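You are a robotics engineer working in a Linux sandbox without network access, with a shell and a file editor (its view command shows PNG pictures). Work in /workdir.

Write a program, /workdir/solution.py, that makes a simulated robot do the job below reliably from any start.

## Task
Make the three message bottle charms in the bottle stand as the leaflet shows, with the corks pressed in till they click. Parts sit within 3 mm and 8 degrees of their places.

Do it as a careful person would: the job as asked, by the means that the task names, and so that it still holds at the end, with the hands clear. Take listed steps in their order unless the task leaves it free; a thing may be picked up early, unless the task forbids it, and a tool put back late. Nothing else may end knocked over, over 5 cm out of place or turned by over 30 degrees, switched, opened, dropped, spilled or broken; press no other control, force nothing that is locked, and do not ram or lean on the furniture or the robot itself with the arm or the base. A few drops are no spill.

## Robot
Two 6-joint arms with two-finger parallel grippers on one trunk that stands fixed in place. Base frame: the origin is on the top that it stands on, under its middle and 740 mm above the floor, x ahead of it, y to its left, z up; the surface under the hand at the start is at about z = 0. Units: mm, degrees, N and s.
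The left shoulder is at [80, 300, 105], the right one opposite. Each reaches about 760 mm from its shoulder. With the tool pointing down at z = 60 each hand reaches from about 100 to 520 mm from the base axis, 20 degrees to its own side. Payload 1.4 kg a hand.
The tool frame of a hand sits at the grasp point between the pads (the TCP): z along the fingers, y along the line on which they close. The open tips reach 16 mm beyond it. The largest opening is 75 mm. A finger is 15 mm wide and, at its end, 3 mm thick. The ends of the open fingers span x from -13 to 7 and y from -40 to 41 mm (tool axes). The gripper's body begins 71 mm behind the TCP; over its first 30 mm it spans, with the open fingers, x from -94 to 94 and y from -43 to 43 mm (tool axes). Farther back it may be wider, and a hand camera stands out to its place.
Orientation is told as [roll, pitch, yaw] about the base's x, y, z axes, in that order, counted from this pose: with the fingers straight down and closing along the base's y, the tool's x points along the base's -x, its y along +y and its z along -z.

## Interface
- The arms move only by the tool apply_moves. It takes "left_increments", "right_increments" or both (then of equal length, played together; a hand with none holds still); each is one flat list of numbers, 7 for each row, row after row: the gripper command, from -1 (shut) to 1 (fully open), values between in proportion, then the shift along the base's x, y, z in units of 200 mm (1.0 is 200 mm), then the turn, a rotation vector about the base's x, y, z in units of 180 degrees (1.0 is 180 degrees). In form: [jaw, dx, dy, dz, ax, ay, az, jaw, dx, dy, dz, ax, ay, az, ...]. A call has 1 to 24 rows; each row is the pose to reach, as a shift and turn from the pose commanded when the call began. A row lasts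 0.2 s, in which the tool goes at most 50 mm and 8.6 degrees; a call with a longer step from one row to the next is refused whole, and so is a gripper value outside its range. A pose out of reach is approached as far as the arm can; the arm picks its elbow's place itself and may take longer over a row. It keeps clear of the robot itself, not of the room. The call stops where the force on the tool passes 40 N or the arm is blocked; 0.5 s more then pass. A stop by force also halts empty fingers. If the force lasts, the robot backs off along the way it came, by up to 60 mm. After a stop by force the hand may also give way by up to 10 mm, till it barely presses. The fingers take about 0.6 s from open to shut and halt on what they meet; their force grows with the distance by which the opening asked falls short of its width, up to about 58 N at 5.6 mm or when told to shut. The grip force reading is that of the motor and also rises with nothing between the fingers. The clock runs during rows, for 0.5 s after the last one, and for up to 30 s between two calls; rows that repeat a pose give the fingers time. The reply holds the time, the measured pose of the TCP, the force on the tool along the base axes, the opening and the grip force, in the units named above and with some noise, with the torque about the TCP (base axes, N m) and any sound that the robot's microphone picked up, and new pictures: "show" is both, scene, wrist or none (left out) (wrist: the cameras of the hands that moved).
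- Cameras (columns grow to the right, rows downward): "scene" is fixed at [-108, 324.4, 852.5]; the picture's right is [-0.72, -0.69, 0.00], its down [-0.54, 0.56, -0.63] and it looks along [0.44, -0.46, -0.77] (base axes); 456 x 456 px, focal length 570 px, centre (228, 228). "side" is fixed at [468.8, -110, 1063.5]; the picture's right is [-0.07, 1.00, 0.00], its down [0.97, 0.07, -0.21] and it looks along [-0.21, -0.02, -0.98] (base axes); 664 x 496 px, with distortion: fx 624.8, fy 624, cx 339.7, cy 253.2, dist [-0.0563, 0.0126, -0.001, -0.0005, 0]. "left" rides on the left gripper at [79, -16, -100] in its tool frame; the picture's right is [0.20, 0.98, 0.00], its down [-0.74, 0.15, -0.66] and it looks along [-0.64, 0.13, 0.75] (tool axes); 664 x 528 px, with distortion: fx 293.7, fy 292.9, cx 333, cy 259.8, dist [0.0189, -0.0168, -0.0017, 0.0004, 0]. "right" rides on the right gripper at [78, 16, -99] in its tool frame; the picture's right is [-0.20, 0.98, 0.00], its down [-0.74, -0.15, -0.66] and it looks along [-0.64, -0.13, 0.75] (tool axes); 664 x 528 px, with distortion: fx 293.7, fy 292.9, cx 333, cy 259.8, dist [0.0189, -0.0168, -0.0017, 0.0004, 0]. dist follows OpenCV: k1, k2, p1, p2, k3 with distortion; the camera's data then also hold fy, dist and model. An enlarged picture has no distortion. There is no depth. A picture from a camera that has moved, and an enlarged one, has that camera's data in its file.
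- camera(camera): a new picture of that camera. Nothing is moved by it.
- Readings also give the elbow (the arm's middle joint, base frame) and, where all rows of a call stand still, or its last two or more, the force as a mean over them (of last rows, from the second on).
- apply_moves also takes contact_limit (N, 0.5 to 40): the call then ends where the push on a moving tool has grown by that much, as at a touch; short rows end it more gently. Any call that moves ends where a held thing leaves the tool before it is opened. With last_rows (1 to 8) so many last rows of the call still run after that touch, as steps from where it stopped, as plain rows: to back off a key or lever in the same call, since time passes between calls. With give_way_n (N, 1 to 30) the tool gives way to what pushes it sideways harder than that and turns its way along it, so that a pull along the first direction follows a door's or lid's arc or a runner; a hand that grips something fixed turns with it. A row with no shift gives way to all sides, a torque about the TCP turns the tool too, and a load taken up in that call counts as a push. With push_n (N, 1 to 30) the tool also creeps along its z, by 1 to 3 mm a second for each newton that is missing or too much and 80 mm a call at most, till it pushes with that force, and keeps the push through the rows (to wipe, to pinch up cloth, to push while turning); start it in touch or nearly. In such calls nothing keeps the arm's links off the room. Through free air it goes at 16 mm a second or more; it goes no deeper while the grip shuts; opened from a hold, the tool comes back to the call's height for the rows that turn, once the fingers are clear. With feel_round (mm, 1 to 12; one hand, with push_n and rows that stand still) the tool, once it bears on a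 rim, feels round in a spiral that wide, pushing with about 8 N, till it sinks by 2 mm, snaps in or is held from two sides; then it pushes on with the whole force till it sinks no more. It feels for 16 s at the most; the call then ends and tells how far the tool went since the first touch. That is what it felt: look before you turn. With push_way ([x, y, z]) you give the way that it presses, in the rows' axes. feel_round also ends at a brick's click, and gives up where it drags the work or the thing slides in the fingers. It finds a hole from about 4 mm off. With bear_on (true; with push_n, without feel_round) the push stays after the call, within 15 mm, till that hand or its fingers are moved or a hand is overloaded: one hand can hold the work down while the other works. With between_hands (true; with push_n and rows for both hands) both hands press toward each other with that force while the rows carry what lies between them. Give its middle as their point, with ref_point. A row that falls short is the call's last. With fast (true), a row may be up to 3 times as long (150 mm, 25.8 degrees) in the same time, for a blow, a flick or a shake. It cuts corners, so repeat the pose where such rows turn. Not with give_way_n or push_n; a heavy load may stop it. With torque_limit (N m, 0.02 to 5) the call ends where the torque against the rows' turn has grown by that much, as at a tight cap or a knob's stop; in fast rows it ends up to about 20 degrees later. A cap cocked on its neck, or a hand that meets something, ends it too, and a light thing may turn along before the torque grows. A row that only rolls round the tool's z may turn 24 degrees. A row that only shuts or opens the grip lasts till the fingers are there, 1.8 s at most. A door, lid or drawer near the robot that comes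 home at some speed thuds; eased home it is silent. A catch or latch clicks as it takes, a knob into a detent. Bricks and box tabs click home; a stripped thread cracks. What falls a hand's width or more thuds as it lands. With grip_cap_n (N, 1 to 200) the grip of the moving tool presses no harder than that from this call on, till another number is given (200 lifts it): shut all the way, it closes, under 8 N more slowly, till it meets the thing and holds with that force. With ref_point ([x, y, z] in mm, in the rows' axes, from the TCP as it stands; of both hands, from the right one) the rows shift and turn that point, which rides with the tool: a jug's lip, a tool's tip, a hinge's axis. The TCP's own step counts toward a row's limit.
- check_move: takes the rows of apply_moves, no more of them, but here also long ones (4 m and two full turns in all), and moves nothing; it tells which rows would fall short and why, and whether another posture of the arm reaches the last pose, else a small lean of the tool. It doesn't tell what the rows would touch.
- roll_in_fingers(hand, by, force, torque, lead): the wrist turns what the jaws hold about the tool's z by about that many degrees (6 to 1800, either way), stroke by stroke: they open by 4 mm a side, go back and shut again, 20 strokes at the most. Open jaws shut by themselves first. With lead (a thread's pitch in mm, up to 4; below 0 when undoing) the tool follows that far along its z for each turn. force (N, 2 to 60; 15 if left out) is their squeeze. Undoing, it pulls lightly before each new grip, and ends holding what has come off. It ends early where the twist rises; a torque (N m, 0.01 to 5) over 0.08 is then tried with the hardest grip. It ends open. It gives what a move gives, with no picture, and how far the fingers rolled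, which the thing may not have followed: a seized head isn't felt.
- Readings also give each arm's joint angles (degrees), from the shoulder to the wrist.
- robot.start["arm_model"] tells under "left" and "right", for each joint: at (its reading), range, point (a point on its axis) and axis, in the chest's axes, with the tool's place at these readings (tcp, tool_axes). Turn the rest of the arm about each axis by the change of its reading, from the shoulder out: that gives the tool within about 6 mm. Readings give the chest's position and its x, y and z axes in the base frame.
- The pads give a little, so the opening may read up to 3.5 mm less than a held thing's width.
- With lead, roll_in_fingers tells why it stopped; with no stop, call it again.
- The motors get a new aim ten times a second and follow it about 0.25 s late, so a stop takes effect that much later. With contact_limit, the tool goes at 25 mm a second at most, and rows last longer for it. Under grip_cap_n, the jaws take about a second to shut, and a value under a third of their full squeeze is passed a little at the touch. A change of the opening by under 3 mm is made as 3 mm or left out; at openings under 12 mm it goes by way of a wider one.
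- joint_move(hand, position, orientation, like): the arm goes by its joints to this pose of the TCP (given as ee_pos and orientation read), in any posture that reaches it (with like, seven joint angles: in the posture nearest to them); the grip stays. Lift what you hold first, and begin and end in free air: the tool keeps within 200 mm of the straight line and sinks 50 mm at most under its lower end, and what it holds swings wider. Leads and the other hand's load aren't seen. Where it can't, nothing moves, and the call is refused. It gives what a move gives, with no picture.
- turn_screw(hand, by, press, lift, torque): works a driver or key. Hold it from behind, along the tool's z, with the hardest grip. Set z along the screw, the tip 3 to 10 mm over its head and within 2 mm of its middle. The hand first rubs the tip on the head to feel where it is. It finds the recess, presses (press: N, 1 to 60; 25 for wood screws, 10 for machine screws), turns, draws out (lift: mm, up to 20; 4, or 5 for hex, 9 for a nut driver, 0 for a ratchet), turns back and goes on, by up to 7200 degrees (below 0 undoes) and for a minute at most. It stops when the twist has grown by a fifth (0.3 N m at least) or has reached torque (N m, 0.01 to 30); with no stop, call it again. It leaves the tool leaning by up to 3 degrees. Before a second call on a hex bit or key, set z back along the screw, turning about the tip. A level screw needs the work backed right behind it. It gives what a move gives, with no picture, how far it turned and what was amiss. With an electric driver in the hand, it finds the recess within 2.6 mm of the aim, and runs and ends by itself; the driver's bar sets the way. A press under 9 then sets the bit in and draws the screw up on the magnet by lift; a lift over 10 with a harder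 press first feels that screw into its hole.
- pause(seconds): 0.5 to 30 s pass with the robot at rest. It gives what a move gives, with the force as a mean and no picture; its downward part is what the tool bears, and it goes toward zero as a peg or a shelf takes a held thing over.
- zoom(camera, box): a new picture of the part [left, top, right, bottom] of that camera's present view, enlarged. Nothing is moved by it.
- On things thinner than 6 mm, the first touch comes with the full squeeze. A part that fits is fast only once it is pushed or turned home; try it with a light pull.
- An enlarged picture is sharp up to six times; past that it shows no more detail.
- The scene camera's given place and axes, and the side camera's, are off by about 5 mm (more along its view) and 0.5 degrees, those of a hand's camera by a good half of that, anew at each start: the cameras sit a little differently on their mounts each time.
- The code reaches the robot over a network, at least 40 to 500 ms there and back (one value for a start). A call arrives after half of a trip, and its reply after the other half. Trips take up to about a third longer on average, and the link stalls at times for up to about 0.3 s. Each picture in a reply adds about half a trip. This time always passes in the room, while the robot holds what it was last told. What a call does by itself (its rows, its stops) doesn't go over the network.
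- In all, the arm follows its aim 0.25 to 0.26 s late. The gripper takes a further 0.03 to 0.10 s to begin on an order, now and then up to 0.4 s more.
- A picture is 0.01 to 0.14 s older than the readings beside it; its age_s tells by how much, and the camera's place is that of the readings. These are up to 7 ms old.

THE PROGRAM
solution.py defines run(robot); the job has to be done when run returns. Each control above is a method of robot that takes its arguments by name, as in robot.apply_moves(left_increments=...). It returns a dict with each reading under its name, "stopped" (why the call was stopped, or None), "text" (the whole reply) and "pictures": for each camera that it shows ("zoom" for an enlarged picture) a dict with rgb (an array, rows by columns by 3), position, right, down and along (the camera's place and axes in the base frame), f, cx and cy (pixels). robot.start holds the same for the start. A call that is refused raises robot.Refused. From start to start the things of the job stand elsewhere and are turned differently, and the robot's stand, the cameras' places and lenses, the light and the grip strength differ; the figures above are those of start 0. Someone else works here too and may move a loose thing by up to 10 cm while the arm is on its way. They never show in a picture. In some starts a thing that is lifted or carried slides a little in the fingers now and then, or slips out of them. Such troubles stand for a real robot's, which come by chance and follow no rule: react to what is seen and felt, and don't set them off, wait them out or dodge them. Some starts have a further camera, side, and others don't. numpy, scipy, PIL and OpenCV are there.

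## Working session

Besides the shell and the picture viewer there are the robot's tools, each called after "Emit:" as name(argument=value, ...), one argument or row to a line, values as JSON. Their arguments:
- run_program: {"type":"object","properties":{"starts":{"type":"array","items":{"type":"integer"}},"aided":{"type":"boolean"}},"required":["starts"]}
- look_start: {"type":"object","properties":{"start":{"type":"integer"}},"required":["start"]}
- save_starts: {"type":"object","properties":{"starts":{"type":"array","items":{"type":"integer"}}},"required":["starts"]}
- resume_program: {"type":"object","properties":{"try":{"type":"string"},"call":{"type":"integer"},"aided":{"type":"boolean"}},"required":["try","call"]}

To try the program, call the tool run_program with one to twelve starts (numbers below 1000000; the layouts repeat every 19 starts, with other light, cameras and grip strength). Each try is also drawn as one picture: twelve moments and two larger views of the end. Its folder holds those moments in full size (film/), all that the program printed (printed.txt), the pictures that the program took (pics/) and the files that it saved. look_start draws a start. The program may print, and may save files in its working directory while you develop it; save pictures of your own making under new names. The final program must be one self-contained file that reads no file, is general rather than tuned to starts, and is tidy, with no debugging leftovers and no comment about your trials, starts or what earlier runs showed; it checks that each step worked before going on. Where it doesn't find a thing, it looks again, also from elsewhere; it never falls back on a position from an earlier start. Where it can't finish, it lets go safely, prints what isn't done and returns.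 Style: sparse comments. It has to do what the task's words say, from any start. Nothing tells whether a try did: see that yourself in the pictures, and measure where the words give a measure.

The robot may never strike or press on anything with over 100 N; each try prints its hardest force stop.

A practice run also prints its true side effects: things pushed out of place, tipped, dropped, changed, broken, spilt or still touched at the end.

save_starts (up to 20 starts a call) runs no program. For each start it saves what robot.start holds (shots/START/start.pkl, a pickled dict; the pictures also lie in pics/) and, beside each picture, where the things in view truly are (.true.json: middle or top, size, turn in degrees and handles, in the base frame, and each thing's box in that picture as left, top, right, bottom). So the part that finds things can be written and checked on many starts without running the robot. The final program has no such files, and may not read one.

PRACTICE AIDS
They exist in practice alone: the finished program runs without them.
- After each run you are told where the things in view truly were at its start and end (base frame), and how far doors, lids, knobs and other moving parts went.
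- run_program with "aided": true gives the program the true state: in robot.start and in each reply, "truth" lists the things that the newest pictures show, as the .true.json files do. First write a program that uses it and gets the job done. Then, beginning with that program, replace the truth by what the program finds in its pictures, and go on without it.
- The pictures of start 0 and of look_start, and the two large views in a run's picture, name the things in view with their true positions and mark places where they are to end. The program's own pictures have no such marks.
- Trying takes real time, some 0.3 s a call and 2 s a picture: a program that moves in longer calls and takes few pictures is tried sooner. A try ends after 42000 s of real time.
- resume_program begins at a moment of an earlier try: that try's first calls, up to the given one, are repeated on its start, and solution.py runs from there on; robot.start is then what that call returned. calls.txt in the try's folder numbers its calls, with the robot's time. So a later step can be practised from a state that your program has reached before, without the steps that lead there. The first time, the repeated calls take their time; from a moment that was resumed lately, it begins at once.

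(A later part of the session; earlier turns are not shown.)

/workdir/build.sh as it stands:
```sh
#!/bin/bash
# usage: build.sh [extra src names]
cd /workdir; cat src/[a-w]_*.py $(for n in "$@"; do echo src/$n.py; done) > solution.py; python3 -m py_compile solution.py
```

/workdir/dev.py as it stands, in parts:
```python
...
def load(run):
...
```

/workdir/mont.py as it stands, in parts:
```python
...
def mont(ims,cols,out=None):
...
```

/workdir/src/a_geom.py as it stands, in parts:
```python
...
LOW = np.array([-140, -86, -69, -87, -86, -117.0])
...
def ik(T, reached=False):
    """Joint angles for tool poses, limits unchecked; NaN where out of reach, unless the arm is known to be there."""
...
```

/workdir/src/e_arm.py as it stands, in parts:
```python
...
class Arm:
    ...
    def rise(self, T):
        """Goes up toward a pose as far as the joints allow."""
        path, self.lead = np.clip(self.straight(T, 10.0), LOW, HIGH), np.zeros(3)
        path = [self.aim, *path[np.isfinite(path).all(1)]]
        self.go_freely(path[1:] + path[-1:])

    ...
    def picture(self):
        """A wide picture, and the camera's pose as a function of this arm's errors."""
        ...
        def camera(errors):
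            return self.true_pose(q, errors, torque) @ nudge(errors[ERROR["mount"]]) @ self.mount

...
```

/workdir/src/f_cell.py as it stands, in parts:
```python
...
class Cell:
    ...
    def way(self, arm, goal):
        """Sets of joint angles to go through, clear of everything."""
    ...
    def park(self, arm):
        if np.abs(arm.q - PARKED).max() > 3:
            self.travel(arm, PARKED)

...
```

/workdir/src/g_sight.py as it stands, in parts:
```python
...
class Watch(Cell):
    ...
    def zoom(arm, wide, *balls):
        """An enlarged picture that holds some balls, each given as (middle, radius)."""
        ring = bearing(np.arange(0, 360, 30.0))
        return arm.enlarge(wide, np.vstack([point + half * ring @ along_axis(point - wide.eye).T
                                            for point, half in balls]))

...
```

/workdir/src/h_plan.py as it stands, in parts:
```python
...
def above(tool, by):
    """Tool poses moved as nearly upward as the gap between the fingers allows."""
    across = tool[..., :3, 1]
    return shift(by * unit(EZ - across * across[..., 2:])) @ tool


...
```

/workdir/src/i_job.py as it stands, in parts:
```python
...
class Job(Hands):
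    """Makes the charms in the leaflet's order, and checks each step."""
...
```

```bash
cd /workdir; cat > src/x_res.py <<'E'

def run(robot):
    pics = {h: robot.camera(camera=h)['pictures'][h] for h in ('left','right')}
    spy = Spy(robot); spy.start = dict(robot.start, pictures=pics)
    job = Job(spy); a = job.arms['left']
    print(a.q, a.aim)
    a.jaw = -1
    try:
        a.rise(above(a.tool, 20)); print('rose', a.q)
        a.picture()
        job.park(a)
        print(a.q, a.opening)
    except Exception: print(traceback.format_exc())
E
./build.sh x_dev x_res; python3 wrapl.py
```

```text
(no output)
```

Emit:
resume_program(
  try="034_start112",
  call=121,
)

```text
start 112: the program ran to its end; ended at 222 s after 5 calls; force stops 0; side effects: vial is still touched; picture: runs/037_start112/film.png
truly, at the start (base frame, mm): charm bottle middle [500.0, -47.0, 10.0], turned 90.0 degrees; pink glass pearl middle [449.0, -587.0, 7.0], turned 3.0 degrees; blue paper scroll middle [478.0, -372.0, 23.0], turned 0.0 degrees; charm bottle middle [456.0, -15.0, 37.0], turned 95.0 degrees; yellow glass pearl middle [466.0, -548.0, 15.0], turned -68.0 degrees; green paper scroll middle [386.0, -621.0, 15.0], turned 116.0 degrees; charm bottle middle [455.0, 70.0, 37.0], turned -106.0 degrees; teal glass pearl middle [367.0, -351.0, 15.0], turned -58.0 degrees; red paper scroll middle [496.0, -477.0, 15.0], turned 129.0 degrees; cork stopper middle [350.0, 33.0, 18.0], turned 39.0 degrees; cork stopper middle [414.0, -74.0, 18.0], turned -145.0 degrees; cork stopper middle [335.0, -62.0, 18.0], turned 96.0 degrees; floral fabric middle [387.0, 330.0, 24.0], its own corners [[320.0, 420.0, 5.0], [261.0, 324.0, 0.0], [400.0, 241.0,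 26.0], [510.0, 243.0, 1.0]], 23% lying open; black glass pearl middle [307.0, -427.0, 18.0], turned -90.0 degrees; scroll board middle [357.0, -452.0, 9.0], turned -90.0 degrees; purple paper scroll middle [417.0, -477.0, 23.0], turned -90.0 degrees
truly, at the end (base frame, mm): charm bottle middle [250.0, 302.0, 417.0], turned 100.0 degrees; pink glass pearl middle [449.0, -587.0, 7.0], turned 3.0 degrees; blue paper scroll middle [478.0, -372.0, 23.0], turned 0.0 degrees; yellow glass pearl middle [466.0, -548.0, 15.0], turned -68.0 degrees; green paper scroll middle [386.0, -621.0, 15.0], turned 116.0 degrees; charm bottle middle [317.0, -141.0, 41.0], turned -120.0 degrees; teal glass pearl middle [367.0, -351.0, 15.0], turned -58.0 degrees; red paper scroll middle [496.0, -477.0, 15.0], turned 129.0 degrees; cork stopper middle [350.0, 33.0, 18.0], turned 39.0 degrees; cork stopper middle [414.0, -74.0, 18.0], turned -145.0 degrees; cork stopper middle [335.0, -62.0, 18.0], turned 96.0 degrees; black glass pearl middle [307.0, -427.0, 18.0], turned -90.0 degrees; bottle stand middle [317.0, -197.0, 11.0], turned -90.0 degrees; floral fabric middle [387.0, 330.0, 24.0], its own corners [[320.0, 420.0, 5.0], [261.0, 324.0, 0.0], [400.0, 241.0, 26.0], [510.0, 243.0, 1.0]], 23% lying open
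[-35.1   51.3  -74.63  64.11  -0.42 -19.7 ] [-35.1   51.3  -74.63  64.11  -0.42 -19.7 ]
rose [-35.11  50.38 -72.8   63.12  -0.46 -19.67]
[  1.41 -24.75 -29.62  80.69   1.91   0.84] 18.4
```

```bash
cd /workdir; cat mont.py; ls runs/034_start113/pics | wc -l; ls runs/034_start113/pics | tail -30 | tr '\n' ' '; cat runs/034_start113/printed.txt
```

```text
import sys,cv2,numpy as np
def mont(ims,cols,out=None):
    h=max(i.shape[0] for i in ims); w=max(i.shape[1] for i in ims)
    rows=(len(ims)+cols-1)//cols
    M=np.zeros((rows*h,cols*w,3),np.uint8)
    for k,i in enumerate(ims):
        if i.ndim==2: i=cv2.cvtColor(i,cv2.COLOR_GRAY2BGR)
        M[k//cols*h:k//cols*h+i.shape[0],k%cols*w:k%cols*w+i.shape[1]]=i
    if out: cv2.imwrite(out,M)
    return M
if __name__=='__main__':
    mont([cv2.imread(f) for f in sys.argv[3:]],int(sys.argv[2]),sys.argv[1])
492
659_zoom.json 659_zoom.png 667_right.json 667_right.png 668_zoom.json 668_zoom.png 670_right.json 670_right.png 671_zoom.json 671_zoom.png 674_right.json 674_right.png 675_zoom.json 675_zoom.png 687_right.json 687_right.png 688_zoom.json 688_zoom.png 690_right.json 690_right.png 691_zoom.json 691_zoom.png 693_right.json 693_right.png 694_zoom.json 694_zoom.png 696_right.json 696_right.png 697_zoom.json 697_zoom.png Mishap: the bottle does not show where it was.
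```

```bash
cd /workdir; python3 - <<'E'
import glob,json,cv2,numpy as np
from mont import mont
ims=[]
for s in (113,117):
    sel=[]
    for f in sorted(glob.glob(f'runs/034_start{s}/pics/*zoom.png')):
        d=json.load(open(f[:-4]+'.json'))
        if np.array(d['along'])[2]<-0.99 and d['position'][2]>225 and d['position'][2]<285: sel.append(f)
    print(s,[x.split('/')[-1][:3] for x in sel])
    for f in sel[3:9]:
        ims.append(cv2.resize(cv2.imread(f),(249,198)))
mont(ims,6,'v/m.png')
E
```

```text
113 []
117 []Traceback (most recent call last):
  File "<stdin>", line 12, in <module>
  File "/workdir/mont.py", line 3, in mont
    h=max(i.shape[0] for i in ims); w=max(i.shape[1] for i in ims)
ValueError: max() iterable argument is empty
```

```bash
cd /workdir; cat runs/034_start113/pics/697_zoom.json | tr -d '\n ' | cut -c1-500; echo; python3 - <<'E'
import glob,json,cv2,numpy as np
from mont import mont
ims=[]
for s in (113,117):
    sel=[]
    for f in sorted(glob.glob(f'runs/034_start{s}/pics/*zoom.png')):
        d=json.load(open(f[:-4]+'.json'))
        z=d['position'][2]
        if 235<z<275 and np.array(d['along'])[2]<-0.85: sel.append(f)
    print(s,[x.split('/')[-1][:3] for x in sel])
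    for f in sel[-12:-6]:
        ims.append(cv2.resize(cv2.imread(f),(249,198)))
mont(ims,6,'v/m.png')
E
```

```text
{"position":[211.8,-310.5,254.8],"right":[0.9997,0.0004,0.028],"down":[-0.0116,-0.9026,0.4304],"along":[0.0254,-0.4305,-0.9022],"f":1760.4,"cx":340.9,"cy":1001.5,"age_s":0.102}

113 ['133', '168', '246', '277', '308', '338', '369', '403', '433', '491', '575', '688', '691', '694', '697']
117 ['110', '152', '189', '223', '255', '290', '321', '356', '386', '453', '518', '599', '602', '605', '608']
```

View /workdir/v/m.png

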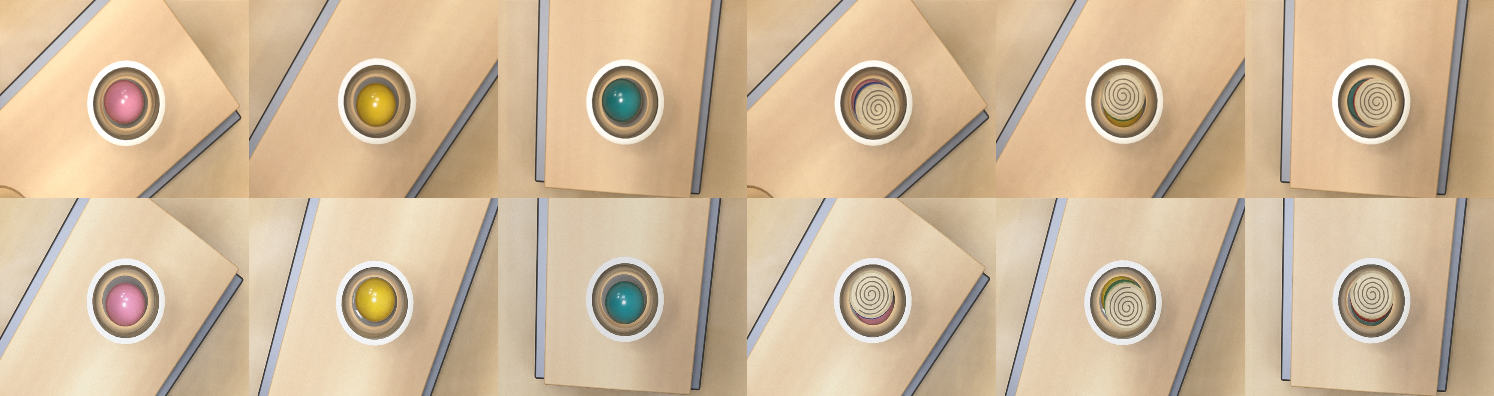

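```bash
cd /workdir; cp -r src bak/c11a; ./build.sh x_dev x_exp
```

```text
(no output)
```

Emit:
run_program(
  starts=[131,150,169,184,203,222,119,120,121,122,123,124],
)

```text
start 131: the program ran to its end; ended at 889 s after 623 calls; force stops 0; side effects: none; picture: runs/038_start131/film.png
truly, at the start (base frame, mm): charm bottle middle [500.0, -47.0, 10.0], turned 90.0 degrees; pink glass pearl middle [449.0, -587.0, 7.0], turned 3.0 degrees; blue paper scroll middle [478.0, -372.0, 23.0], turned 0.0 degrees; charm bottle middle [456.0, -15.0, 37.0], turned 95.0 degrees; yellow glass pearl middle [466.0, -548.0, 15.0], turned -68.0 degrees; green paper scroll middle [386.0, -621.0, 15.0], turned 116.0 degrees; charm bottle middle [455.0, 70.0, 37.0], turned -106.0 degrees; teal glass pearl middle [367.0, -351.0, 15.0], turned -58.0 degrees; red paper scroll middle [496.0, -477.0, 15.0], turned 129.0 degrees; cork stopper middle [350.0, 33.0, 18.0], turned 39.0 degrees; cork stopper middle [414.0, -74.0, 18.0], turned -145.0 degrees; cork stopper middle [335.0, -62.0, 18.0], turned 96.0 degrees; floral fabric middle [387.0, 330.0, 24.0], its own corners [[320.0, 420.0, 5.0], [261.0, 324.0, 0.0], [400.0, 241.0, 26.0], [510.0, 243.0, 1.0]], 23% lying open; black glass pearl middle [307.0, -427.0, 18.0], turned -90.0 degrees; scroll board middle [357.0, -452.0, 9.0], turned -90.0 degrees; purple paper scroll middle [417.0, -477.0, 23.0], turned -90.0 degrees
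truly, at the end (base frame, mm): charm bottle middle [317.0, -197.0, 41.0], turned 152.0 degrees; pink glass pearl middle [317.0, -141.0, 22.0], turned 109.0 degrees; blue paper scroll middle [317.0, -140.0, 43.0], turned 44.0 degrees; charm bottle middle [317.0, -252.0, 41.0], turned 65.0 degrees; yellow glass pearl middle [316.0, -196.0, 22.0], turned 98.0 degrees; green paper scroll middle [318.0, -197.0, 43.0], turned -167.0 degrees; charm bottle middle [317.0, -141.0, 41.0], turned -119.0 degrees; teal glass pearl middle [318.0, -253.0, 22.0], turned -45.0 degrees; red paper scroll middle [316.0, -252.0, 43.0], turned 162.0 degrees; cork stopper middle [317.0, -252.0, 76.0], turned 88.0 degrees; cork stopper middle [317.0, -197.0, 76.0], turned 89.0 degrees; cork stopper middle [317.0, -141.0, 76.0], turned 87.0 degrees; black glass pearl middle [307.0, -427.0, 18.0], turned -90.0 degrees; bottle stand middle [317.0, -197.0, 11.0], turned -90.0 degrees; floral fabric middle [387.0, 330.0, 24.0], its own corners [[320.0, 420.0, 5.0], [261.0, 324.0, 0.0], [400.0, 241.0, 26.0], [510.0, 243.0, 1.0]], 23% lying open
T421 install cork 0 the cork sits badly in the fingers

start 150: the program ran to its end; ended at 965 s after 580 calls; force stops 0; side effects: none; picture: runs/038_start150/film.png
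truly, at the start (base frame, mm): charm bottle middle [500.0, -47.0, 10.0], turned 90.0 degrees; pink glass pearl middle [449.0, -587.0, 7.0], turned 3.0 degrees; blue paper scroll middle [478.0, -372.0, 23.0], turned 0.0 degrees; charm bottle middle [456.0, -15.0, 37.0], turned 95.0 degrees; yellow glass pearl middle [466.0, -548.0, 15.0], turned -68.0 degrees; green paper scroll middle [386.0, -621.0, 15.0], turned 116.0 degrees; charm bottle middle [455.0, 70.0, 37.0], turned -106.0 degrees; teal glass pearl middle [367.0, -351.0, 15.0], turned -58.0 degrees; red paper scroll middle [496.0, -477.0, 15.0], turned 129.0 degrees; cork stopper middle [350.0, 33.0, 18.0], turned 39.0 degrees; cork stopper middle [414.0, -74.0, 18.0], turned -145.0 degrees; cork stopper middle [335.0, -62.0, 18.0], turned 96.0 degrees; floral fabric middle [387.0, 330.0, 24.0], its own corners [[320.0, 420.0, 5.0], [261.0, 324.0, 0.0], [400.0, 241.0, 26.0], [510.0, 243.0, 1.0]], 23% lying open; black glass pearl middle [307.0, -427.0, 18.0], turned -90.0 degrees; scroll board middle [357.0, -452.0, 9.0], turned -90.0 degrees; purple paper scroll middle [417.0, -477.0, 23.0], turned -90.0 degrees
truly, at the end (base frame, mm): charm bottle middle [317.0, -253.0, 41.0], turned 136.0 degrees; pink glass pearl middle [316.0, -142.0, 22.0], turned 73.0 degrees; blue paper scroll middle [318.0, -141.0, 43.0], turned 40.0 degrees; charm bottle middle [317.0, -141.0, 41.0], turned 89.0 degrees; yellow glass pearl middle [317.0, -197.0, 22.0], turned 97.0 degrees; green paper scroll middle [316.0, -197.0, 43.0], turned -173.0 degrees; charm bottle middle [317.0, -197.0, 41.0], turned -124.0 degrees; teal glass pearl middle [316.0, -253.0, 22.0], turned -43.0 degrees; red paper scroll middle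 [318.0, -254.0, 43.0], turned 161.0 degrees; cork stopper middle [317.0, -253.0, 76.0], turned 87.0 degrees; cork stopper middle [317.0, -197.0, 76.0], turned 88.0 degrees; cork stopper middle [317.0, -141.0, 76.0], turned 88.0 degrees; black glass pearl middle [307.0, -427.0, 18.0], turned -90.0 degrees; bottle stand middle [317.0, -197.0, 11.0], turned -90.0 degrees; floral fabric middle [387.0, 330.0, 24.0], its own corners [[320.0, 420.0, 5.0], [261.0, 324.0, 0.0], [400.0, 241.0, 26.0], [510.0, 243.0, 1.0]], 23% lying open

start 169: the program ran to its end; ended at 794 s after 587 calls; force stops 0; side effects: none; picture: runs/038_start169/film.png
truly, at the start (base frame, mm): charm bottle middle [500.0, -47.0, 10.0], turned 90.0 degrees; pink glass pearl middle [449.0, -587.0, 7.0], turned 3.0 degrees; blue paper scroll middle [478.0, -372.0, 23.0], turned 0.0 degrees; charm bottle middle [456.0, -15.0, 37.0], turned 95.0 degrees; yellow glass pearl middle [466.0, -548.0, 15.0], turned -68.0 degrees; green paper scroll middle [386.0, -621.0, 15.0], turned 116.0 degrees; charm bottle middle [455.0, 70.0, 37.0], turned -106.0 degrees; teal glass pearl middle [367.0, -351.0, 15.0], turned -58.0 degrees; red paper scroll middle [496.0, -477.0, 15.0], turned 129.0 degrees; cork stopper middle [350.0, 33.0, 18.0], turned 39.0 degrees; cork stopper middle [414.0, -74.0, 18.0], turned -145.0 degrees; cork stopper middle [335.0, -62.0, 18.0], turned 96.0 degrees; floral fabric middle [387.0, 330.0, 24.0], its own corners [[320.0, 420.0, 5.0], [261.0, 324.0, 0.0], [400.0, 241.0, 26.0], [510.0, 243.0, 1.0]], 23% lying open; black glass pearl middle [307.0, -427.0, 18.0], turned -90.0 degrees; scroll board middle [357.0, -452.0, 9.0], turned -90.0 degrees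; purple paper scroll middle [417.0, -477.0, 23.0], turned -90.0 degrees
truly, at the end (base frame, mm): charm bottle middle [318.0, -197.0, 41.0], turned 156.0 degrees; pink glass pearl middle [316.0, -141.0, 22.0], turned 108.0 degrees; blue paper scroll middle [318.0, -141.0, 43.0], turned 40.0 degrees; charm bottle middle [317.0, -254.0, 41.0], turned 71.0 degrees; yellow glass pearl middle [318.0, -197.0, 22.0], turned 100.0 degrees; green paper scroll middle [317.0, -198.0, 43.0], turned -175.0 degrees; charm bottle middle [317.0, -141.0, 41.0], turned -117.0 degrees; teal glass pearl middle [318.0, -254.0, 22.0], turned -38.0 degrees; red paper scroll middle [317.0, -253.0, 43.0], turned 159.0 degrees; cork stopper middle [317.0, -254.0, 76.0], turned 88.0 degrees; cork stopper middle [318.0, -197.0, 76.0], turned -89.0 degrees; cork stopper middle [317.0, -141.0, 76.0], turned -89.0 degrees; black glass pearl middle [307.0, -427.0, 18.0], turned -90.0 degrees; bottle stand middle [317.0, -197.0, 11.0], turned -90.0 degrees; floral fabric middle [387.0, 330.0, 24.0], its own corners [[320.0, 420.0, 5.0], [261.0, 324.0, 0.0], [400.0, 241.0, 26.0], [510.0, 243.0, 1.0]], 23% lying open; scroll board middle [357.0, -452.0, 9.0], turned -90.0 degrees

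start 184: the program ran to its end; ended at 1118 s after 662 calls; force stops 0; side effects: none; picture: runs/038_start184/film.png
truly, at the start (base frame, mm): charm bottle middle [420.0, -13.0, 10.0], turned 89.0 degrees; pink glass pearl middle [223.0, -369.0, 7.0], turned -2.0 degrees; blue paper scroll middle [271.0, -566.0, 23.0], turned 58.0 degrees; charm bottle middle [382.0, 181.0, 10.0], turned 179.0 degrees; yellow glass pearl middle [288.0, -461.0, 15.0], turned 153.0 degrees; green paper scroll middle [225.0, -415.0, 23.0], turned 165.0 degrees; charm bottle middle [262.0, 120.0, 37.0], turned -113.0 degrees; teal glass pearl middle [240.0, -571.0, 15.0], turned -61.0 degrees; red paper scroll middle [237.0, -494.0, 23.0], turned -18.0 degrees; cork stopper middle [402.0, 86.0, 10.0], turned -101.0 degrees; cork stopper middle [466.0, -57.0, 10.0], turned 8.0 degrees; cork stopper middle [209.0, 125.0, 18.0], turned 39.0 degrees; bottle charm leaflet middle [521.0, -321.0, 133.0], turned -91.0 degrees; floral fabric middle [288.0, 280.0, 22.0], its own corners [[221.0, 370.0, 5.0], [161.0, 274.0, 0.0], [300.0, 191.0, 24.0], [410.0, 196.0, 1.0]], 23% lying open; bottle stand middle [217.0, -247.0, 11.0], turned -90.0 degrees; purple paper scroll middle [317.0, -527.0, 23.0], turned -90.0 degrees
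truly, at the end (base frame, mm): charm bottle middle [217.0, -246.0, 41.0], turned 174.0 degrees; pink glass pearl middle [218.0, -191.0, 22.0], turned 128.0 degrees; blue paper scroll middle [217.0, -190.0, 43.0], turned 142.0 degrees; charm bottle middle [217.0, -303.0, 41.0], turned 123.0 degrees; charm bottle middle [217.0, -191.0, 41.0], turned -171.0 degrees; teal glass pearl middle [217.0, -302.0, 22.0], turned 13.0 degrees; red paper scroll middle [216.0, -303.0, 43.0], turned 5.0 degrees; cork stopper middle [217.0, -246.0, 76.0], turned 91.0 degrees; cork stopper middle [217.0, -191.0, 76.0], turned 88.0 degrees; cork stopper middle [217.0, -303.0, 76.0], turned 90.0 degrees; floral fabric middle [288.0, 280.0, 22.0], its own corners [[221.0, 370.0, 5.0], [161.0, 274.0, 0.0], [300.0, 190.0, 23.0], [411.0, 196.0, 2.0]], 23% lying open; bottle stand middle [217.0, -247.0, 11.0], turned -90.0 degrees; bottle charm leaflet middle [521.0, -321.0, 133.0], turned -91.0 degrees
fabric 11 True

start 203: the program ran to its end; ended at 1289 s after 822 calls; force stops 0; side effects: cover fabric was pushed out of place; picture: runs/038_start203/film.png
truly, at the start (base frame, mm): charm bottle middle [420.0, -13.0, 10.0], turned 89.0 degrees; pink glass pearl middle [223.0, -369.0, 7.0], turned -2.0 degrees; blue paper scroll middle [271.0, -566.0, 23.0], turned 58.0 degrees; charm bottle middle [382.0, 181.0, 10.0], turned 179.0 degrees; yellow glass pearl middle [288.0, -461.0, 15.0], turned 153.0 degrees; green paper scroll middle [225.0, -415.0, 23.0], turned 165.0 degrees; charm bottle middle [262.0, 120.0, 37.0], turned -113.0 degrees; teal glass pearl middle [240.0, -571.0, 15.0], turned -61.0 degrees; red paper scroll middle [237.0, -494.0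, 23.0], turned -18.0 degrees; cork stopper middle [402.0, 86.0, 10.0], turned -101.0 degrees; cork stopper middle [466.0, -57.0, 10.0], turned 8.0 degrees; cork stopper middle [209.0, 125.0, 18.0], turned 39.0 degrees; bottle charm leaflet middle [521.0, -321.0, 133.0], turned -91.0 degrees; floral fabric middle [288.0, 280.0, 22.0], its own corners [[220.0, 370.0, 5.0], [161.0, 274.0, 0.0], [300.0, 191.0, 24.0], [410.0, 196.0, 1.0]], 23% lying open; bottle stand middle [217.0, -247.0, 11.0], turned -90.0 degrees; purple paper scroll middle [317.0, -527.0, 23.0], turned -90.0 degrees
truly, at the end (base frame, mm): charm bottle middle [217.0, -247.0, 41.0], turned -179.0 degrees; blue paper scroll middle [218.0, -191.0, 43.0], turned 138.0 degrees; charm bottle middle [218.0, -303.0, 41.0], turned 163.0 degrees; yellow glass pearl middle [217.0, -245.0, 22.0], turned 174.0 degrees; green paper scroll middle [218.0, -247.0, 43.0], turned 173.0 degrees; charm bottle middle [217.0, -191.0, 41.0], turned -172.0 degrees; teal glass pearl middle [217.0, -303.0, 22.0], turned -67.0 degrees; red paper scroll middle [218.0, -303.0, 43.0], turned 6.0 degrees; cork stopper middle [217.0, -246.0, 76.0], turned 92.0 degrees; cork stopper middle [217.0, -191.0, 76.0], turned 89.0 degrees; cork stopper middle [218.0, -303.0, 76.0], turned 93.0 degrees; bottle stand middle [217.0, -247.0, 11.0], turned -90.0 degrees; bottle charm leaflet middle [521.0, -321.0, 133.0], turned -91.0 degrees
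fabric 10 True
T621 install cork 1 the cork does not show where it was
T630 install cork 2 the cork does not show where it was

start 222: the program ran to its end; ended at 1073 s after 650 calls; force stops 0; side effects: none; picture: runs/038_start222/film.png
truly, at the start (base frame, mm): charm bottle middle [420.0, -13.0, 10.0], turned 89.0 degrees; pink glass pearl middle [223.0, -369.0, 7.0], turned -2.0 degrees; blue paper scroll middle [271.0, -566.0, 23.0], turned 58.0 degrees; charm bottle middle [382.0, 181.0, 10.0], turned 179.0 degrees; yellow glass pearl middle [288.0, -461.0, 15.0], turned 153.0 degrees; green paper scroll middle [225.0, -415.0, 23.0], turned 165.0 degrees; charm bottle middle [262.0, 120.0, 37.0], turned -113.0 degrees; teal glass pearl middle [240.0, -571.0, 15.0], turned -61.0 degrees; red paper scroll middle [237.0, -494.0, 23.0], turned -18.0 degrees; cork stopper middle [402.0, 86.0, 10.0], turned -101.0 degrees; cork stopper middle [466.0, -57.0, 10.0], turned 8.0 degrees; cork stopper middle [209.0, 125.0, 18.0], turned 39.0 degrees; bottle charm leaflet middle [521.0, -321.0, 133.0], turned -91.0 degrees; floral fabric middle [288.0, 280.0, 22.0], its own corners [[221.0, 370.0, 5.0], [161.0, 274.0, 0.0], [300.0, 191.0, 24.0], [410.0, 196.0, 1.0]], 23% lying open; bottle stand middle [217.0, -247.0, 11.0], turned -90.0 degrees; purple paper scroll middle [317.0, -527.0, 23.0], turned -90.0 degrees
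truly, at the end (base frame, mm): charm bottle middle [217.0, -246.0, 41.0], turned -141.0 degrees; pink glass pearl middle [216.0, -191.0, 22.0], turned 128.0 degrees; blue paper scroll middle [219.0, -192.0, 43.0], turned 147.0 degrees; charm bottle middle [217.0, -302.0, 41.0], turned 34.0 degrees; yellow glass pearl middle [216.0, -246.0, 22.0], turned 154.0 degrees; green paper scroll middle [218.0, -246.0, 43.0], turned 169.0 degrees; charm bottle middle [217.0, -191.0, 41.0], turned -171.0 degrees; teal glass pearl middle [217.0, -302.0, 22.0], turned -69.0 degrees; red paper scroll middle [216.0, -303.0, 43.0], turned 5.0 degrees; cork stopper middle [217.0, -302.0, 76.0], turned 93.0 degrees; cork stopper middle [217.0, -191.0, 76.0], turned -90.0 degrees; cork stopper middle [217.0, -246.0, 76.0], turned 89.0 degrees; floral fabric middle [289.0, 281.0, 22.0], its own corners [[221.0, 370.0, 6.0], [161.0, 274.0, 0.0], [302.0, 188.0, 22.0], [415.0, 200.0, 2.0]], 23% lying open; bottle stand middle [217.0, -247.0, 11.0], turned -90.0 degrees; bottle charm leaflet middle [521.0, -321.0, 133.0], turned -91.0 degrees; black glass pearl middle [207.0, -477.0, 18.0], turned -90.0 degrees
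fabric 11 False
fabric 11 True

start 119: the program ran to its end; ended at 1050 s after 609 calls; force stops 0; side effects: none; picture: runs/038_start119/film.png
truly, at the start (base frame, mm): charm bottle middle [240.0, -113.0, 37.0], turned 86.0 degrees; pink glass pearl middle [395.0, -498.0, 15.0], turned 166.0 degrees; blue paper scroll middle [377.0, -558.0, 23.0], turned -45.0 degrees; charm bottle middle [396.0, 0.0, 10.0], turned 86.0 degrees; yellow glass pearl middle [325.0, -677.0, 15.0], turned 142.0 degrees; green paper scroll middle [247.0, -417.0, 15.0], turned 69.0 degrees; charm bottle middle [349.0, -51.0, 37.0], turned 87.0 degrees; teal glass pearl middle [390.0, -663.0, 15.0], turned 27.0 degrees; red paper scroll middle [393.0, -615.0, 23.0], turned 12.0 degrees; cork stopper middle [239.0, 119.0, 10.0], turned -96.0 degrees; cork stopper middle [268.0, -153.0, 18.0], turned 166.0 degrees; cork stopper middle [335.0, 2.0, 18.0], turned -62.0 degrees; black glass pearl middle [222.0, -535.0, 18.0], turned -90.0 degrees; scroll board middle [272.0, -560.0, 9.0], turned -90.0 degrees; floral fabric middle [287.0, 230.0, 24.0], its own corners [[220.0, 320.0, 5.0], [161.0, 224.0, 0.0], [300.0, 141.0, 26.0], [410.0, 143.0, 1.0]], 23% lying open; purple paper scroll middle [332.0, -584.0, 23.0], turned -90.0 degrees
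truly, at the end (base frame, mm): charm bottle middle [217.0, -241.0, 41.0], turned 55.0 degrees; pink glass pearl middle [216.0, -242.0, 22.0], turned -140.0 degrees; blue paper scroll middle [218.0, -241.0, 43.0], turned 2.0 degrees; charm bottle middle [217.0, -353.0, 41.0], turned 74.0 degrees; yellow glass pearl middle [217.0, -298.0, 22.0], turned -157.0 degrees; green paper scroll middle [217.0, -296.0, 43.0], turned 83.0 degrees; charm bottle middle [217.0, -297.0, 41.0], turned 17.0 degrees; teal glass pearl middle [217.0, -355.0, 22.0], turned 170.0 degrees; red paper scroll middle [217.0, -353.0, 43.0], turned 19.0 degrees; cork stopper middle [217.0, -353.0, 76.0], turned -88.0 degrees; cork stopper middle [217.0, -241.0, 76.0], turned 90.0 degrees; cork stopper middle [217.0, -297.0, 76.0], turned -90.0 degrees; floral fabric middle [287.0, 230.0, 24.0], its own corners [[220.0, 320.0, 5.0], [161.0, 224.0, 0.0], [300.0, 141.0, 26.0], [410.0, 143.0, 1.0]], 23% lying open; bottle stand middle [217.0, -297.0, 11.0], turned -90.0 degrees; bottle charm leaflet middle [522.0, -180.0, 133.0], turned -91.0 degrees
fabric 36 True

start 120: the program ran to its end; ended at 998 s after 577 calls; force stops 0; side effects: none; picture: runs/038_start120/film.png
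truly, at the start (base frame, mm): charm bottle middle [387.0, 68.0, 37.0], turned 126.0 degrees; pink glass pearl middle [372.0, -318.0, 7.0], turned 53.0 degrees; blue paper scroll middle [264.0, -578.0, 23.0], turned -159.0 degrees; charm bottle middle [231.0, -76.0, 37.0], turned 50.0 degrees; yellow glass pearl middle [363.0, -383.0, 15.0], turned -80.0 degrees; green paper scroll middle [346.0, -479.0, 23.0], turned -160.0 degrees; charm bottle middle [265.0, -27.0, 37.0], turned -180.0 degrees; teal glass pearl middle [224.0, -361.0, 15.0], turned -153.0 degrees; red paper scroll middle [242.0, -501.0, 23.0], turned -178.0 degrees; cork stopper middle [302.0, 146.0, 18.0], turned -93.0 degrees; cork stopper middle [350.0, 202.0, 10.0], turned 87.0 degrees; cork stopper middle [257.0, 140.0, 18.0], turned -161.0 degrees; bottle charm leaflet middle [528.0, -257.0, 133.0], turned -91.0 degrees; floral fabric middle [287.0, 330.0, 24.0], its own corners [[220.0, 420.0, 5.0], [161.0, 324.0, 0.0], [300.0, 241.0, 26.0], [410.0, 243.0, 1.0]], 23% lying open; purple paper scroll middle [317.0, -492.0, 23.0], turned -91.0 degrees; bottle stand middle [217.0, -197.0, 11.0], turned -90.0 degrees
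truly, at the end (base frame, mm): charm bottle middle [217.0, -253.0, 41.0], turned 59.0 degrees; pink glass pearl middle [218.0, -141.0, 22.0], turned 52.0 degrees; blue paper scroll middle [216.0, -140.0, 43.0], turned -60.0 degrees; charm bottle middle [217.0, -140.0, 41.0], turned 43.0 degrees; yellow glass pearl middle [216.0, -195.0, 22.0], turned -92.0 degrees; green paper scroll middle [217.0, -198.0, 43.0], turned -92.0 degrees; charm bottle middle [217.0, -197.0, 41.0], turned 136.0 degrees; teal glass pearl middle [218.0, -253.0, 22.0], turned -152.0 degrees; red paper scroll middle [217.0, -252.0, 43.0], turned -131.0 degrees; cork stopper middle [217.0, -197.0, 76.0], turned -91.0 degrees; cork stopper middle [217.0, -253.0, 76.0], turned -88.0 degrees; cork stopper middle [217.0, -140.0, 76.0], turned -90.0 degrees; floral fabric middle [287.0, 330.0, 24.0], its own corners [[220.0, 420.0, 5.0], [161.0, 324.0, 0.0], [300.0, 241.0, 26.0], [410.0, 243.0, 1.0]], 23% lying open; bottle stand middle [217.0, -197.0, 11.0], turned -90.0 degrees; black glass pearl middle [208.0, -439.0, 18.0], turned -91.0 degrees; bottle charm leaflet middle [528.0, -257.0, 133.0], turned -91.0 degrees
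fabric 30 True
fabric 20 True

start 121: the program ran to its end; ended at 836 s after 614 calls; force stops 0; side effects: none; picture: runs/038_start121/film.png
truly, at the start (base frame, mm): charm bottle middle [382.0, 68.0, 37.0], turned 52.0 degrees; pink glass pearl middle [448.0, -476.0, 15.0], turned 162.0 degrees; blue paper scroll middle [447.0, -569.0, 23.0], turned 73.0 degrees; charm bottle middle [348.0, 167.0, 37.0], turned 72.0 degrees; yellow glass pearl middle [355.0, -550.0, 15.0], turned -16.0 degrees; green paper scroll middle [351.0, -379.0, 23.0], turned 158.0 degrees; charm bottle middle [405.0, 175.0, 37.0], turned 161.0 degrees; teal glass pearl middle [450.0, -422.0, 15.0], turned 24.0 degrees; red paper scroll middle [302.0, -540.0, 23.0], turned 156.0 degrees; cork stopper middle [472.0, -11.0, 18.0], turned -131.0 degrees; cork stopper middle [468.0, 203.0, 14.0], turned 66.0 degrees; cork stopper middle [482.0, 84.0, 18.0], turned -129.0 degrees; floral fabric middle [387.0, 330.0, 24.0], its own corners [[320.0, 420.0, 5.0], [261.0, 324.0, 0.0], [400.0, 241.0, 26.0], [510.0, 243.0, 1.0]], 23% lying open; black glass pearl middle [313.0, -425.0, 18.0], turned -93.0 degrees; scroll board middle [361.0, -453.0, 9.0], turned -93.0 degrees; purple paper scroll middle [419.0, -481.0, 23.0], turned -93.0 degrees
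truly, at the end (base frame, mm): charm bottle middle [317.0, -141.0, 41.0], turned 39.0 degrees; pink glass pearl middle [318.0, -142.0, 22.0], turned -160.0 degrees; blue paper scroll middle [317.0, -141.0, 43.0], turned 138.0 degrees; charm bottle middle [317.0, -197.0, 41.0], turned 28.0 degrees; yellow glass pearl middle [318.0, -198.0, 22.0], turned 43.0 degrees; green paper scroll middle [316.0, -197.0, 43.0], turned -154.0 degrees; charm bottle middle [317.0, -253.0, 41.0], turned 111.0 degrees; teal glass pearl middle [317.0, -252.0, 22.0], turned 41.0 degrees; red paper scroll middle [317.0, -254.0, 43.0], turned -98.0 degrees; cork stopper middle [317.0, -197.0, 76.0], turned -92.0 degrees; cork stopper middle [317.0, -141.0, 76.0], turned 90.0 degrees; cork stopper middle [317.0, -253.0, 76.0], turned -91.0 degrees; bottle stand middle [317.0, -197.0, 11.0], turned -90.0 degrees; floral fabric middle [387.0, 330.0, 24.0], its own corners [[320.0, 420.0, 5.0], [261.0, 324.0, 0.0], [400.0, 241.0, 26.0], [510.0, 243.0, 1.0]], 23% lying open
fabric 33 True
fabric 22 True

start 122: the program ran to its end; ended at 852 s after 580 calls; force stops 0; side effects: none; picture: runs/038_start122/film.png
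truly, at the start (base frame, mm): charm bottle middle [368.0, 173.0, 37.0], turned 60.0 degrees; pink glass pearl middle [464.0, -457.0, 15.0], turned -78.0 degrees; blue paper scroll middle [450.0, -416.0, 23.0], turned -54.0 degrees; charm bottle middle [532.0, 105.0, 10.0], turned 84.0 degrees; yellow glass pearl middle [442.0, -319.0, 7.0], turned -149.0 degrees; green paper scroll middle [499.0, -581.0, 15.0], turned -15.0 degrees; charm bottle middle [353.0, 33.0, 37.0], turned 103.0 degrees; teal glass pearl middle [486.0, -370.0, 15.0], turned -55.0 degrees; red paper scroll middle [446.0, -362.0, 23.0], turned 32.0 degrees; cork stopper middle [370.0, -37.0, 18.0], turned 35.0 degrees; cork stopper middle [478.0, 21.0, 18.0], turned 164.0 degrees; cork stopper middle [316.0, -43.0, 18.0], turned -93.0 degrees; floral fabric middle [387.0, 330.0, 24.0], its own corners [[320.0, 420.0, 5.0], [261.0, 324.0, 0.0], [400.0, 241.0, 26.0], [510.0, 243.0, 1.0]], 23% lying open; bottle stand middle [317.0, -197.0, 11.0], turned -90.0 degrees; black glass pearl middle [307.0, -427.0, 18.0], turned -90.0 degrees; scroll board middle [357.0, -452.0, 9.0], turned -90.0 degrees
truly, at the end (base frame, mm): charm bottle middle [317.0, -197.0, 41.0], turned 24.0 degrees; pink glass pearl middle [316.0, -141.0, 22.0], turned 71.0 degrees; blue paper scroll middle [317.0, -142.0, 43.0], turned 0.0 degrees; charm bottle middle [317.0, -253.0, 41.0], turned -178.0 degrees; yellow glass pearl middle [316.0, -196.0, 22.0], turned 150.0 degrees; green paper scroll middle [317.0, -198.0, 43.0], turned 43.0 degrees; charm bottle middle [317.0, -141.0, 41.0], turned 88.0 degrees; teal glass pearl middle [317.0, -252.0, 22.0], turned 70.0 degrees; red paper scroll middle [316.0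, -254.0, 43.0], turned 50.0 degrees; cork stopper middle [317.0, -197.0, 76.0], turned 92.0 degrees; cork stopper middle [317.0, -253.0, 76.0], turned 91.0 degrees; cork stopper middle [317.0, -141.0, 76.0], turned -89.0 degrees; floral fabric middle [387.0, 330.0, 24.0], its own corners [[320.0, 420.0, 5.0], [261.0, 324.0, 0.0], [400.0, 241.0, 26.0], [510.0, 243.0, 1.0]], 23% lying open; black glass pearl middle [307.0, -427.0, 18.0], turned -90.0 degrees; bottle stand middle [317.0, -197.0, 11.0], turned -90.0 degrees

start 123: the program ran to its end; ended at 942 s after 658 calls; force stops 0; side effects: none; picture: runs/038_start123/film.png
truly, at the start (base frame, mm): charm bottle middle [317.0, -175.0, 29.0], turned -131.0 degrees; pink glass pearl middle [376.0, -594.0, 15.0], turned 17.0 degrees; blue paper scroll middle [388.0, -671.0, 23.0], turned 153.0 degrees; charm bottle middle [375.0, -175.0, 29.0], turned 145.0 degrees; yellow glass pearl middle [312.0, -672.0, 15.0], turned 18.0 degrees; green paper scroll middle [271.0, -663.0, 23.0], turned 152.0 degrees; charm bottle middle [246.0, 91.0, 37.0], turned 58.0 degrees; teal glass pearl middle [297.0, -615.0, 15.0], turned -122.0 degrees; red paper scroll middle [295.0, -461.0, 23.0], turned 12.0 degrees; cork stopper middle [345.0, 12.0, 18.0], turned -64.0 degrees; cork stopper middle [341.0, -59.0, 18.0], turned 138.0 degrees; cork stopper middle [238.0, 37.0, 18.0], turned 96.0 degrees; bottle charm leaflet middle [527.0, -297.0, 133.0], turned -90.0 degrees; floral fabric middle [287.0, 230.0, 24.0], its own corners [[220.0, 320.0, 5.0], [161.0, 224.0, 0.0], [300.0, 141.0, 26.0], [410.0, 143.0, 1.0]], 23% lying open; bottle stand middle [217.0, -297.0, 11.0], turned -90.0 degrees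; scroll board middle [274.0, -557.0, 9.0], turned -90.0 degrees
truly, at the end (base frame, mm): charm bottle middle [217.0, -242.0, 41.0], turned -139.0 degrees; pink glass pearl middle [216.0, -241.0, 22.0], turned 2.0 degrees; blue paper scroll middle [217.0, -242.0, 43.0], turned -163.0 degrees; charm bottle middle [217.0, -297.0, 41.0], turned 104.0 degrees; yellow glass pearl middle [218.0, -297.0, 22.0], turned -33.0 degrees; green paper scroll middle [216.0, -296.0, 43.0], turned -169.0 degrees; charm bottle middle [217.0, -353.0, 41.0], turned -56.0 degrees; teal glass pearl middle [217.0, -354.0, 22.0], turned -107.0 degrees; red paper scroll middle [217.0, -352.0, 43.0], turned 9.0 degrees; cork stopper middle [217.0, -297.0, 76.0], turned -88.0 degrees; cork stopper middle [217.0, -242.0, 76.0], turned -92.0 degrees; cork stopper middle [217.0, -353.0, 76.0], turned 92.0 degrees; bottle stand middle [217.0, -297.0, 11.0], turned -90.0 degrees; floral fabric middle [287.0, 230.0, 24.0], its own corners [[220.0, 320.0, 5.0], [161.0, 224.0, 0.0], [300.0, 141.0, 26.0], [410.0, 143.0, 1.0]], 23% lying open; stamp leaflet middle [489.0, 639.0, 403.0], turned -90.0 degrees; bottle charm leaflet middle [527.0, -297.0, 133.0], turned -90.0 degrees
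fabric 41 True
T475 install cork 1 no room to take the cork
fabric 33 True

start 124: the program ran to its end; ended at 916 s after 673 calls; force stops 0; side effects: none; picture: runs/038_start124/film.png
truly, at the start (base frame, mm): charm bottle middle [454.0, -75.0, 22.0], turned 78.0 degrees; pink glass pearl middle [399.0, -593.0, 15.0], turned 53.0 degrees; blue paper scroll middle [316.0, -445.0, 23.0], turned -24.0 degrees; charm bottle middle [471.0, -46.0, 10.0], turned 79.0 degrees; yellow glass pearl middle [316.0, -485.0, 15.0], turned 151.0 degrees; green paper scroll middle [447.0, -674.0, 15.0], turned 30.0 degrees; charm bottle middle [321.0, 33.0, 37.0], turned 167.0 degrees; teal glass pearl middle [268.0, -447.0, 15.0], turned -84.0 degrees; red paper scroll middle [309.0, -569.0, 23.0], turned 143.0 degrees; cork stopper middle [465.0, -197.0, 10.0], turned 137.0 degrees; cork stopper middle [419.0, -13.0, 18.0], turned -53.0 degrees; cork stopper middle [263.0, -139.0, 18.0], turned 26.0 degrees; black glass pearl middle [257.0, -527.0, 18.0], turned -90.0 degrees; floral fabric middle [337.0, 230.0, 24.0], its own corners [[270.0, 320.0, 5.0], [211.0, 224.0, 0.0], [350.0, 141.0, 26.0], [460.0, 143.0, 1.0]], 23% lying open; scroll board middle [307.0, -552.0, 9.0], turned -90.0 degrees; purple paper scroll middle [367.0, -577.0, 23.0], turned -90.0 degrees
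truly, at the end (base frame, mm): charm bottle middle [267.0, -297.0, 41.0], turned -145.0 degrees; pink glass pearl middle [268.0, -242.0, 22.0], turned 61.0 degrees; blue paper scroll middle [267.0, -240.0, 43.0], turned 18.0 degrees; charm bottle middle [267.0, -353.0, 41.0], turned 133.0 degrees; yellow glass pearl middle [267.0, -298.0, 22.0], turned -174.0 degrees; green paper scroll middle [267.0, -296.0, 43.0], turned 62.0 degrees; charm bottle middle [267.0, -241.0, 41.0], turned 131.0 degrees; teal glass pearl middle [268.0, -353.0, 22.0], turned -87.0 degrees; red paper scroll middle [267.0, -352.0, 43.0], turned 175.0 degrees; cork stopper middle [267.0, -297.0, 76.0], turned 91.0 degrees; cork stopper middle [267.0, -353.0, 76.0], turned -92.0 degrees; cork stopper middle [267.0, -241.0, 76.0], turned 91.0 degrees; bottle stand middle [267.0, -297.0, 11.0], turned -90.0 degrees; floral fabric middle [337.0, 230.0, 24.0], its own corners [[270.0, 320.0, 5.0], [211.0, 224.0, 0.0], [350.0, 141.0, 26.0], [460.0, 143.0, 1.0]], 23% lying open; bottle charm leaflet middle [575.0, -283.0, 133.0], turned -89.0 degrees
T134 install bottle 1 the bottle does not show where it was
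```

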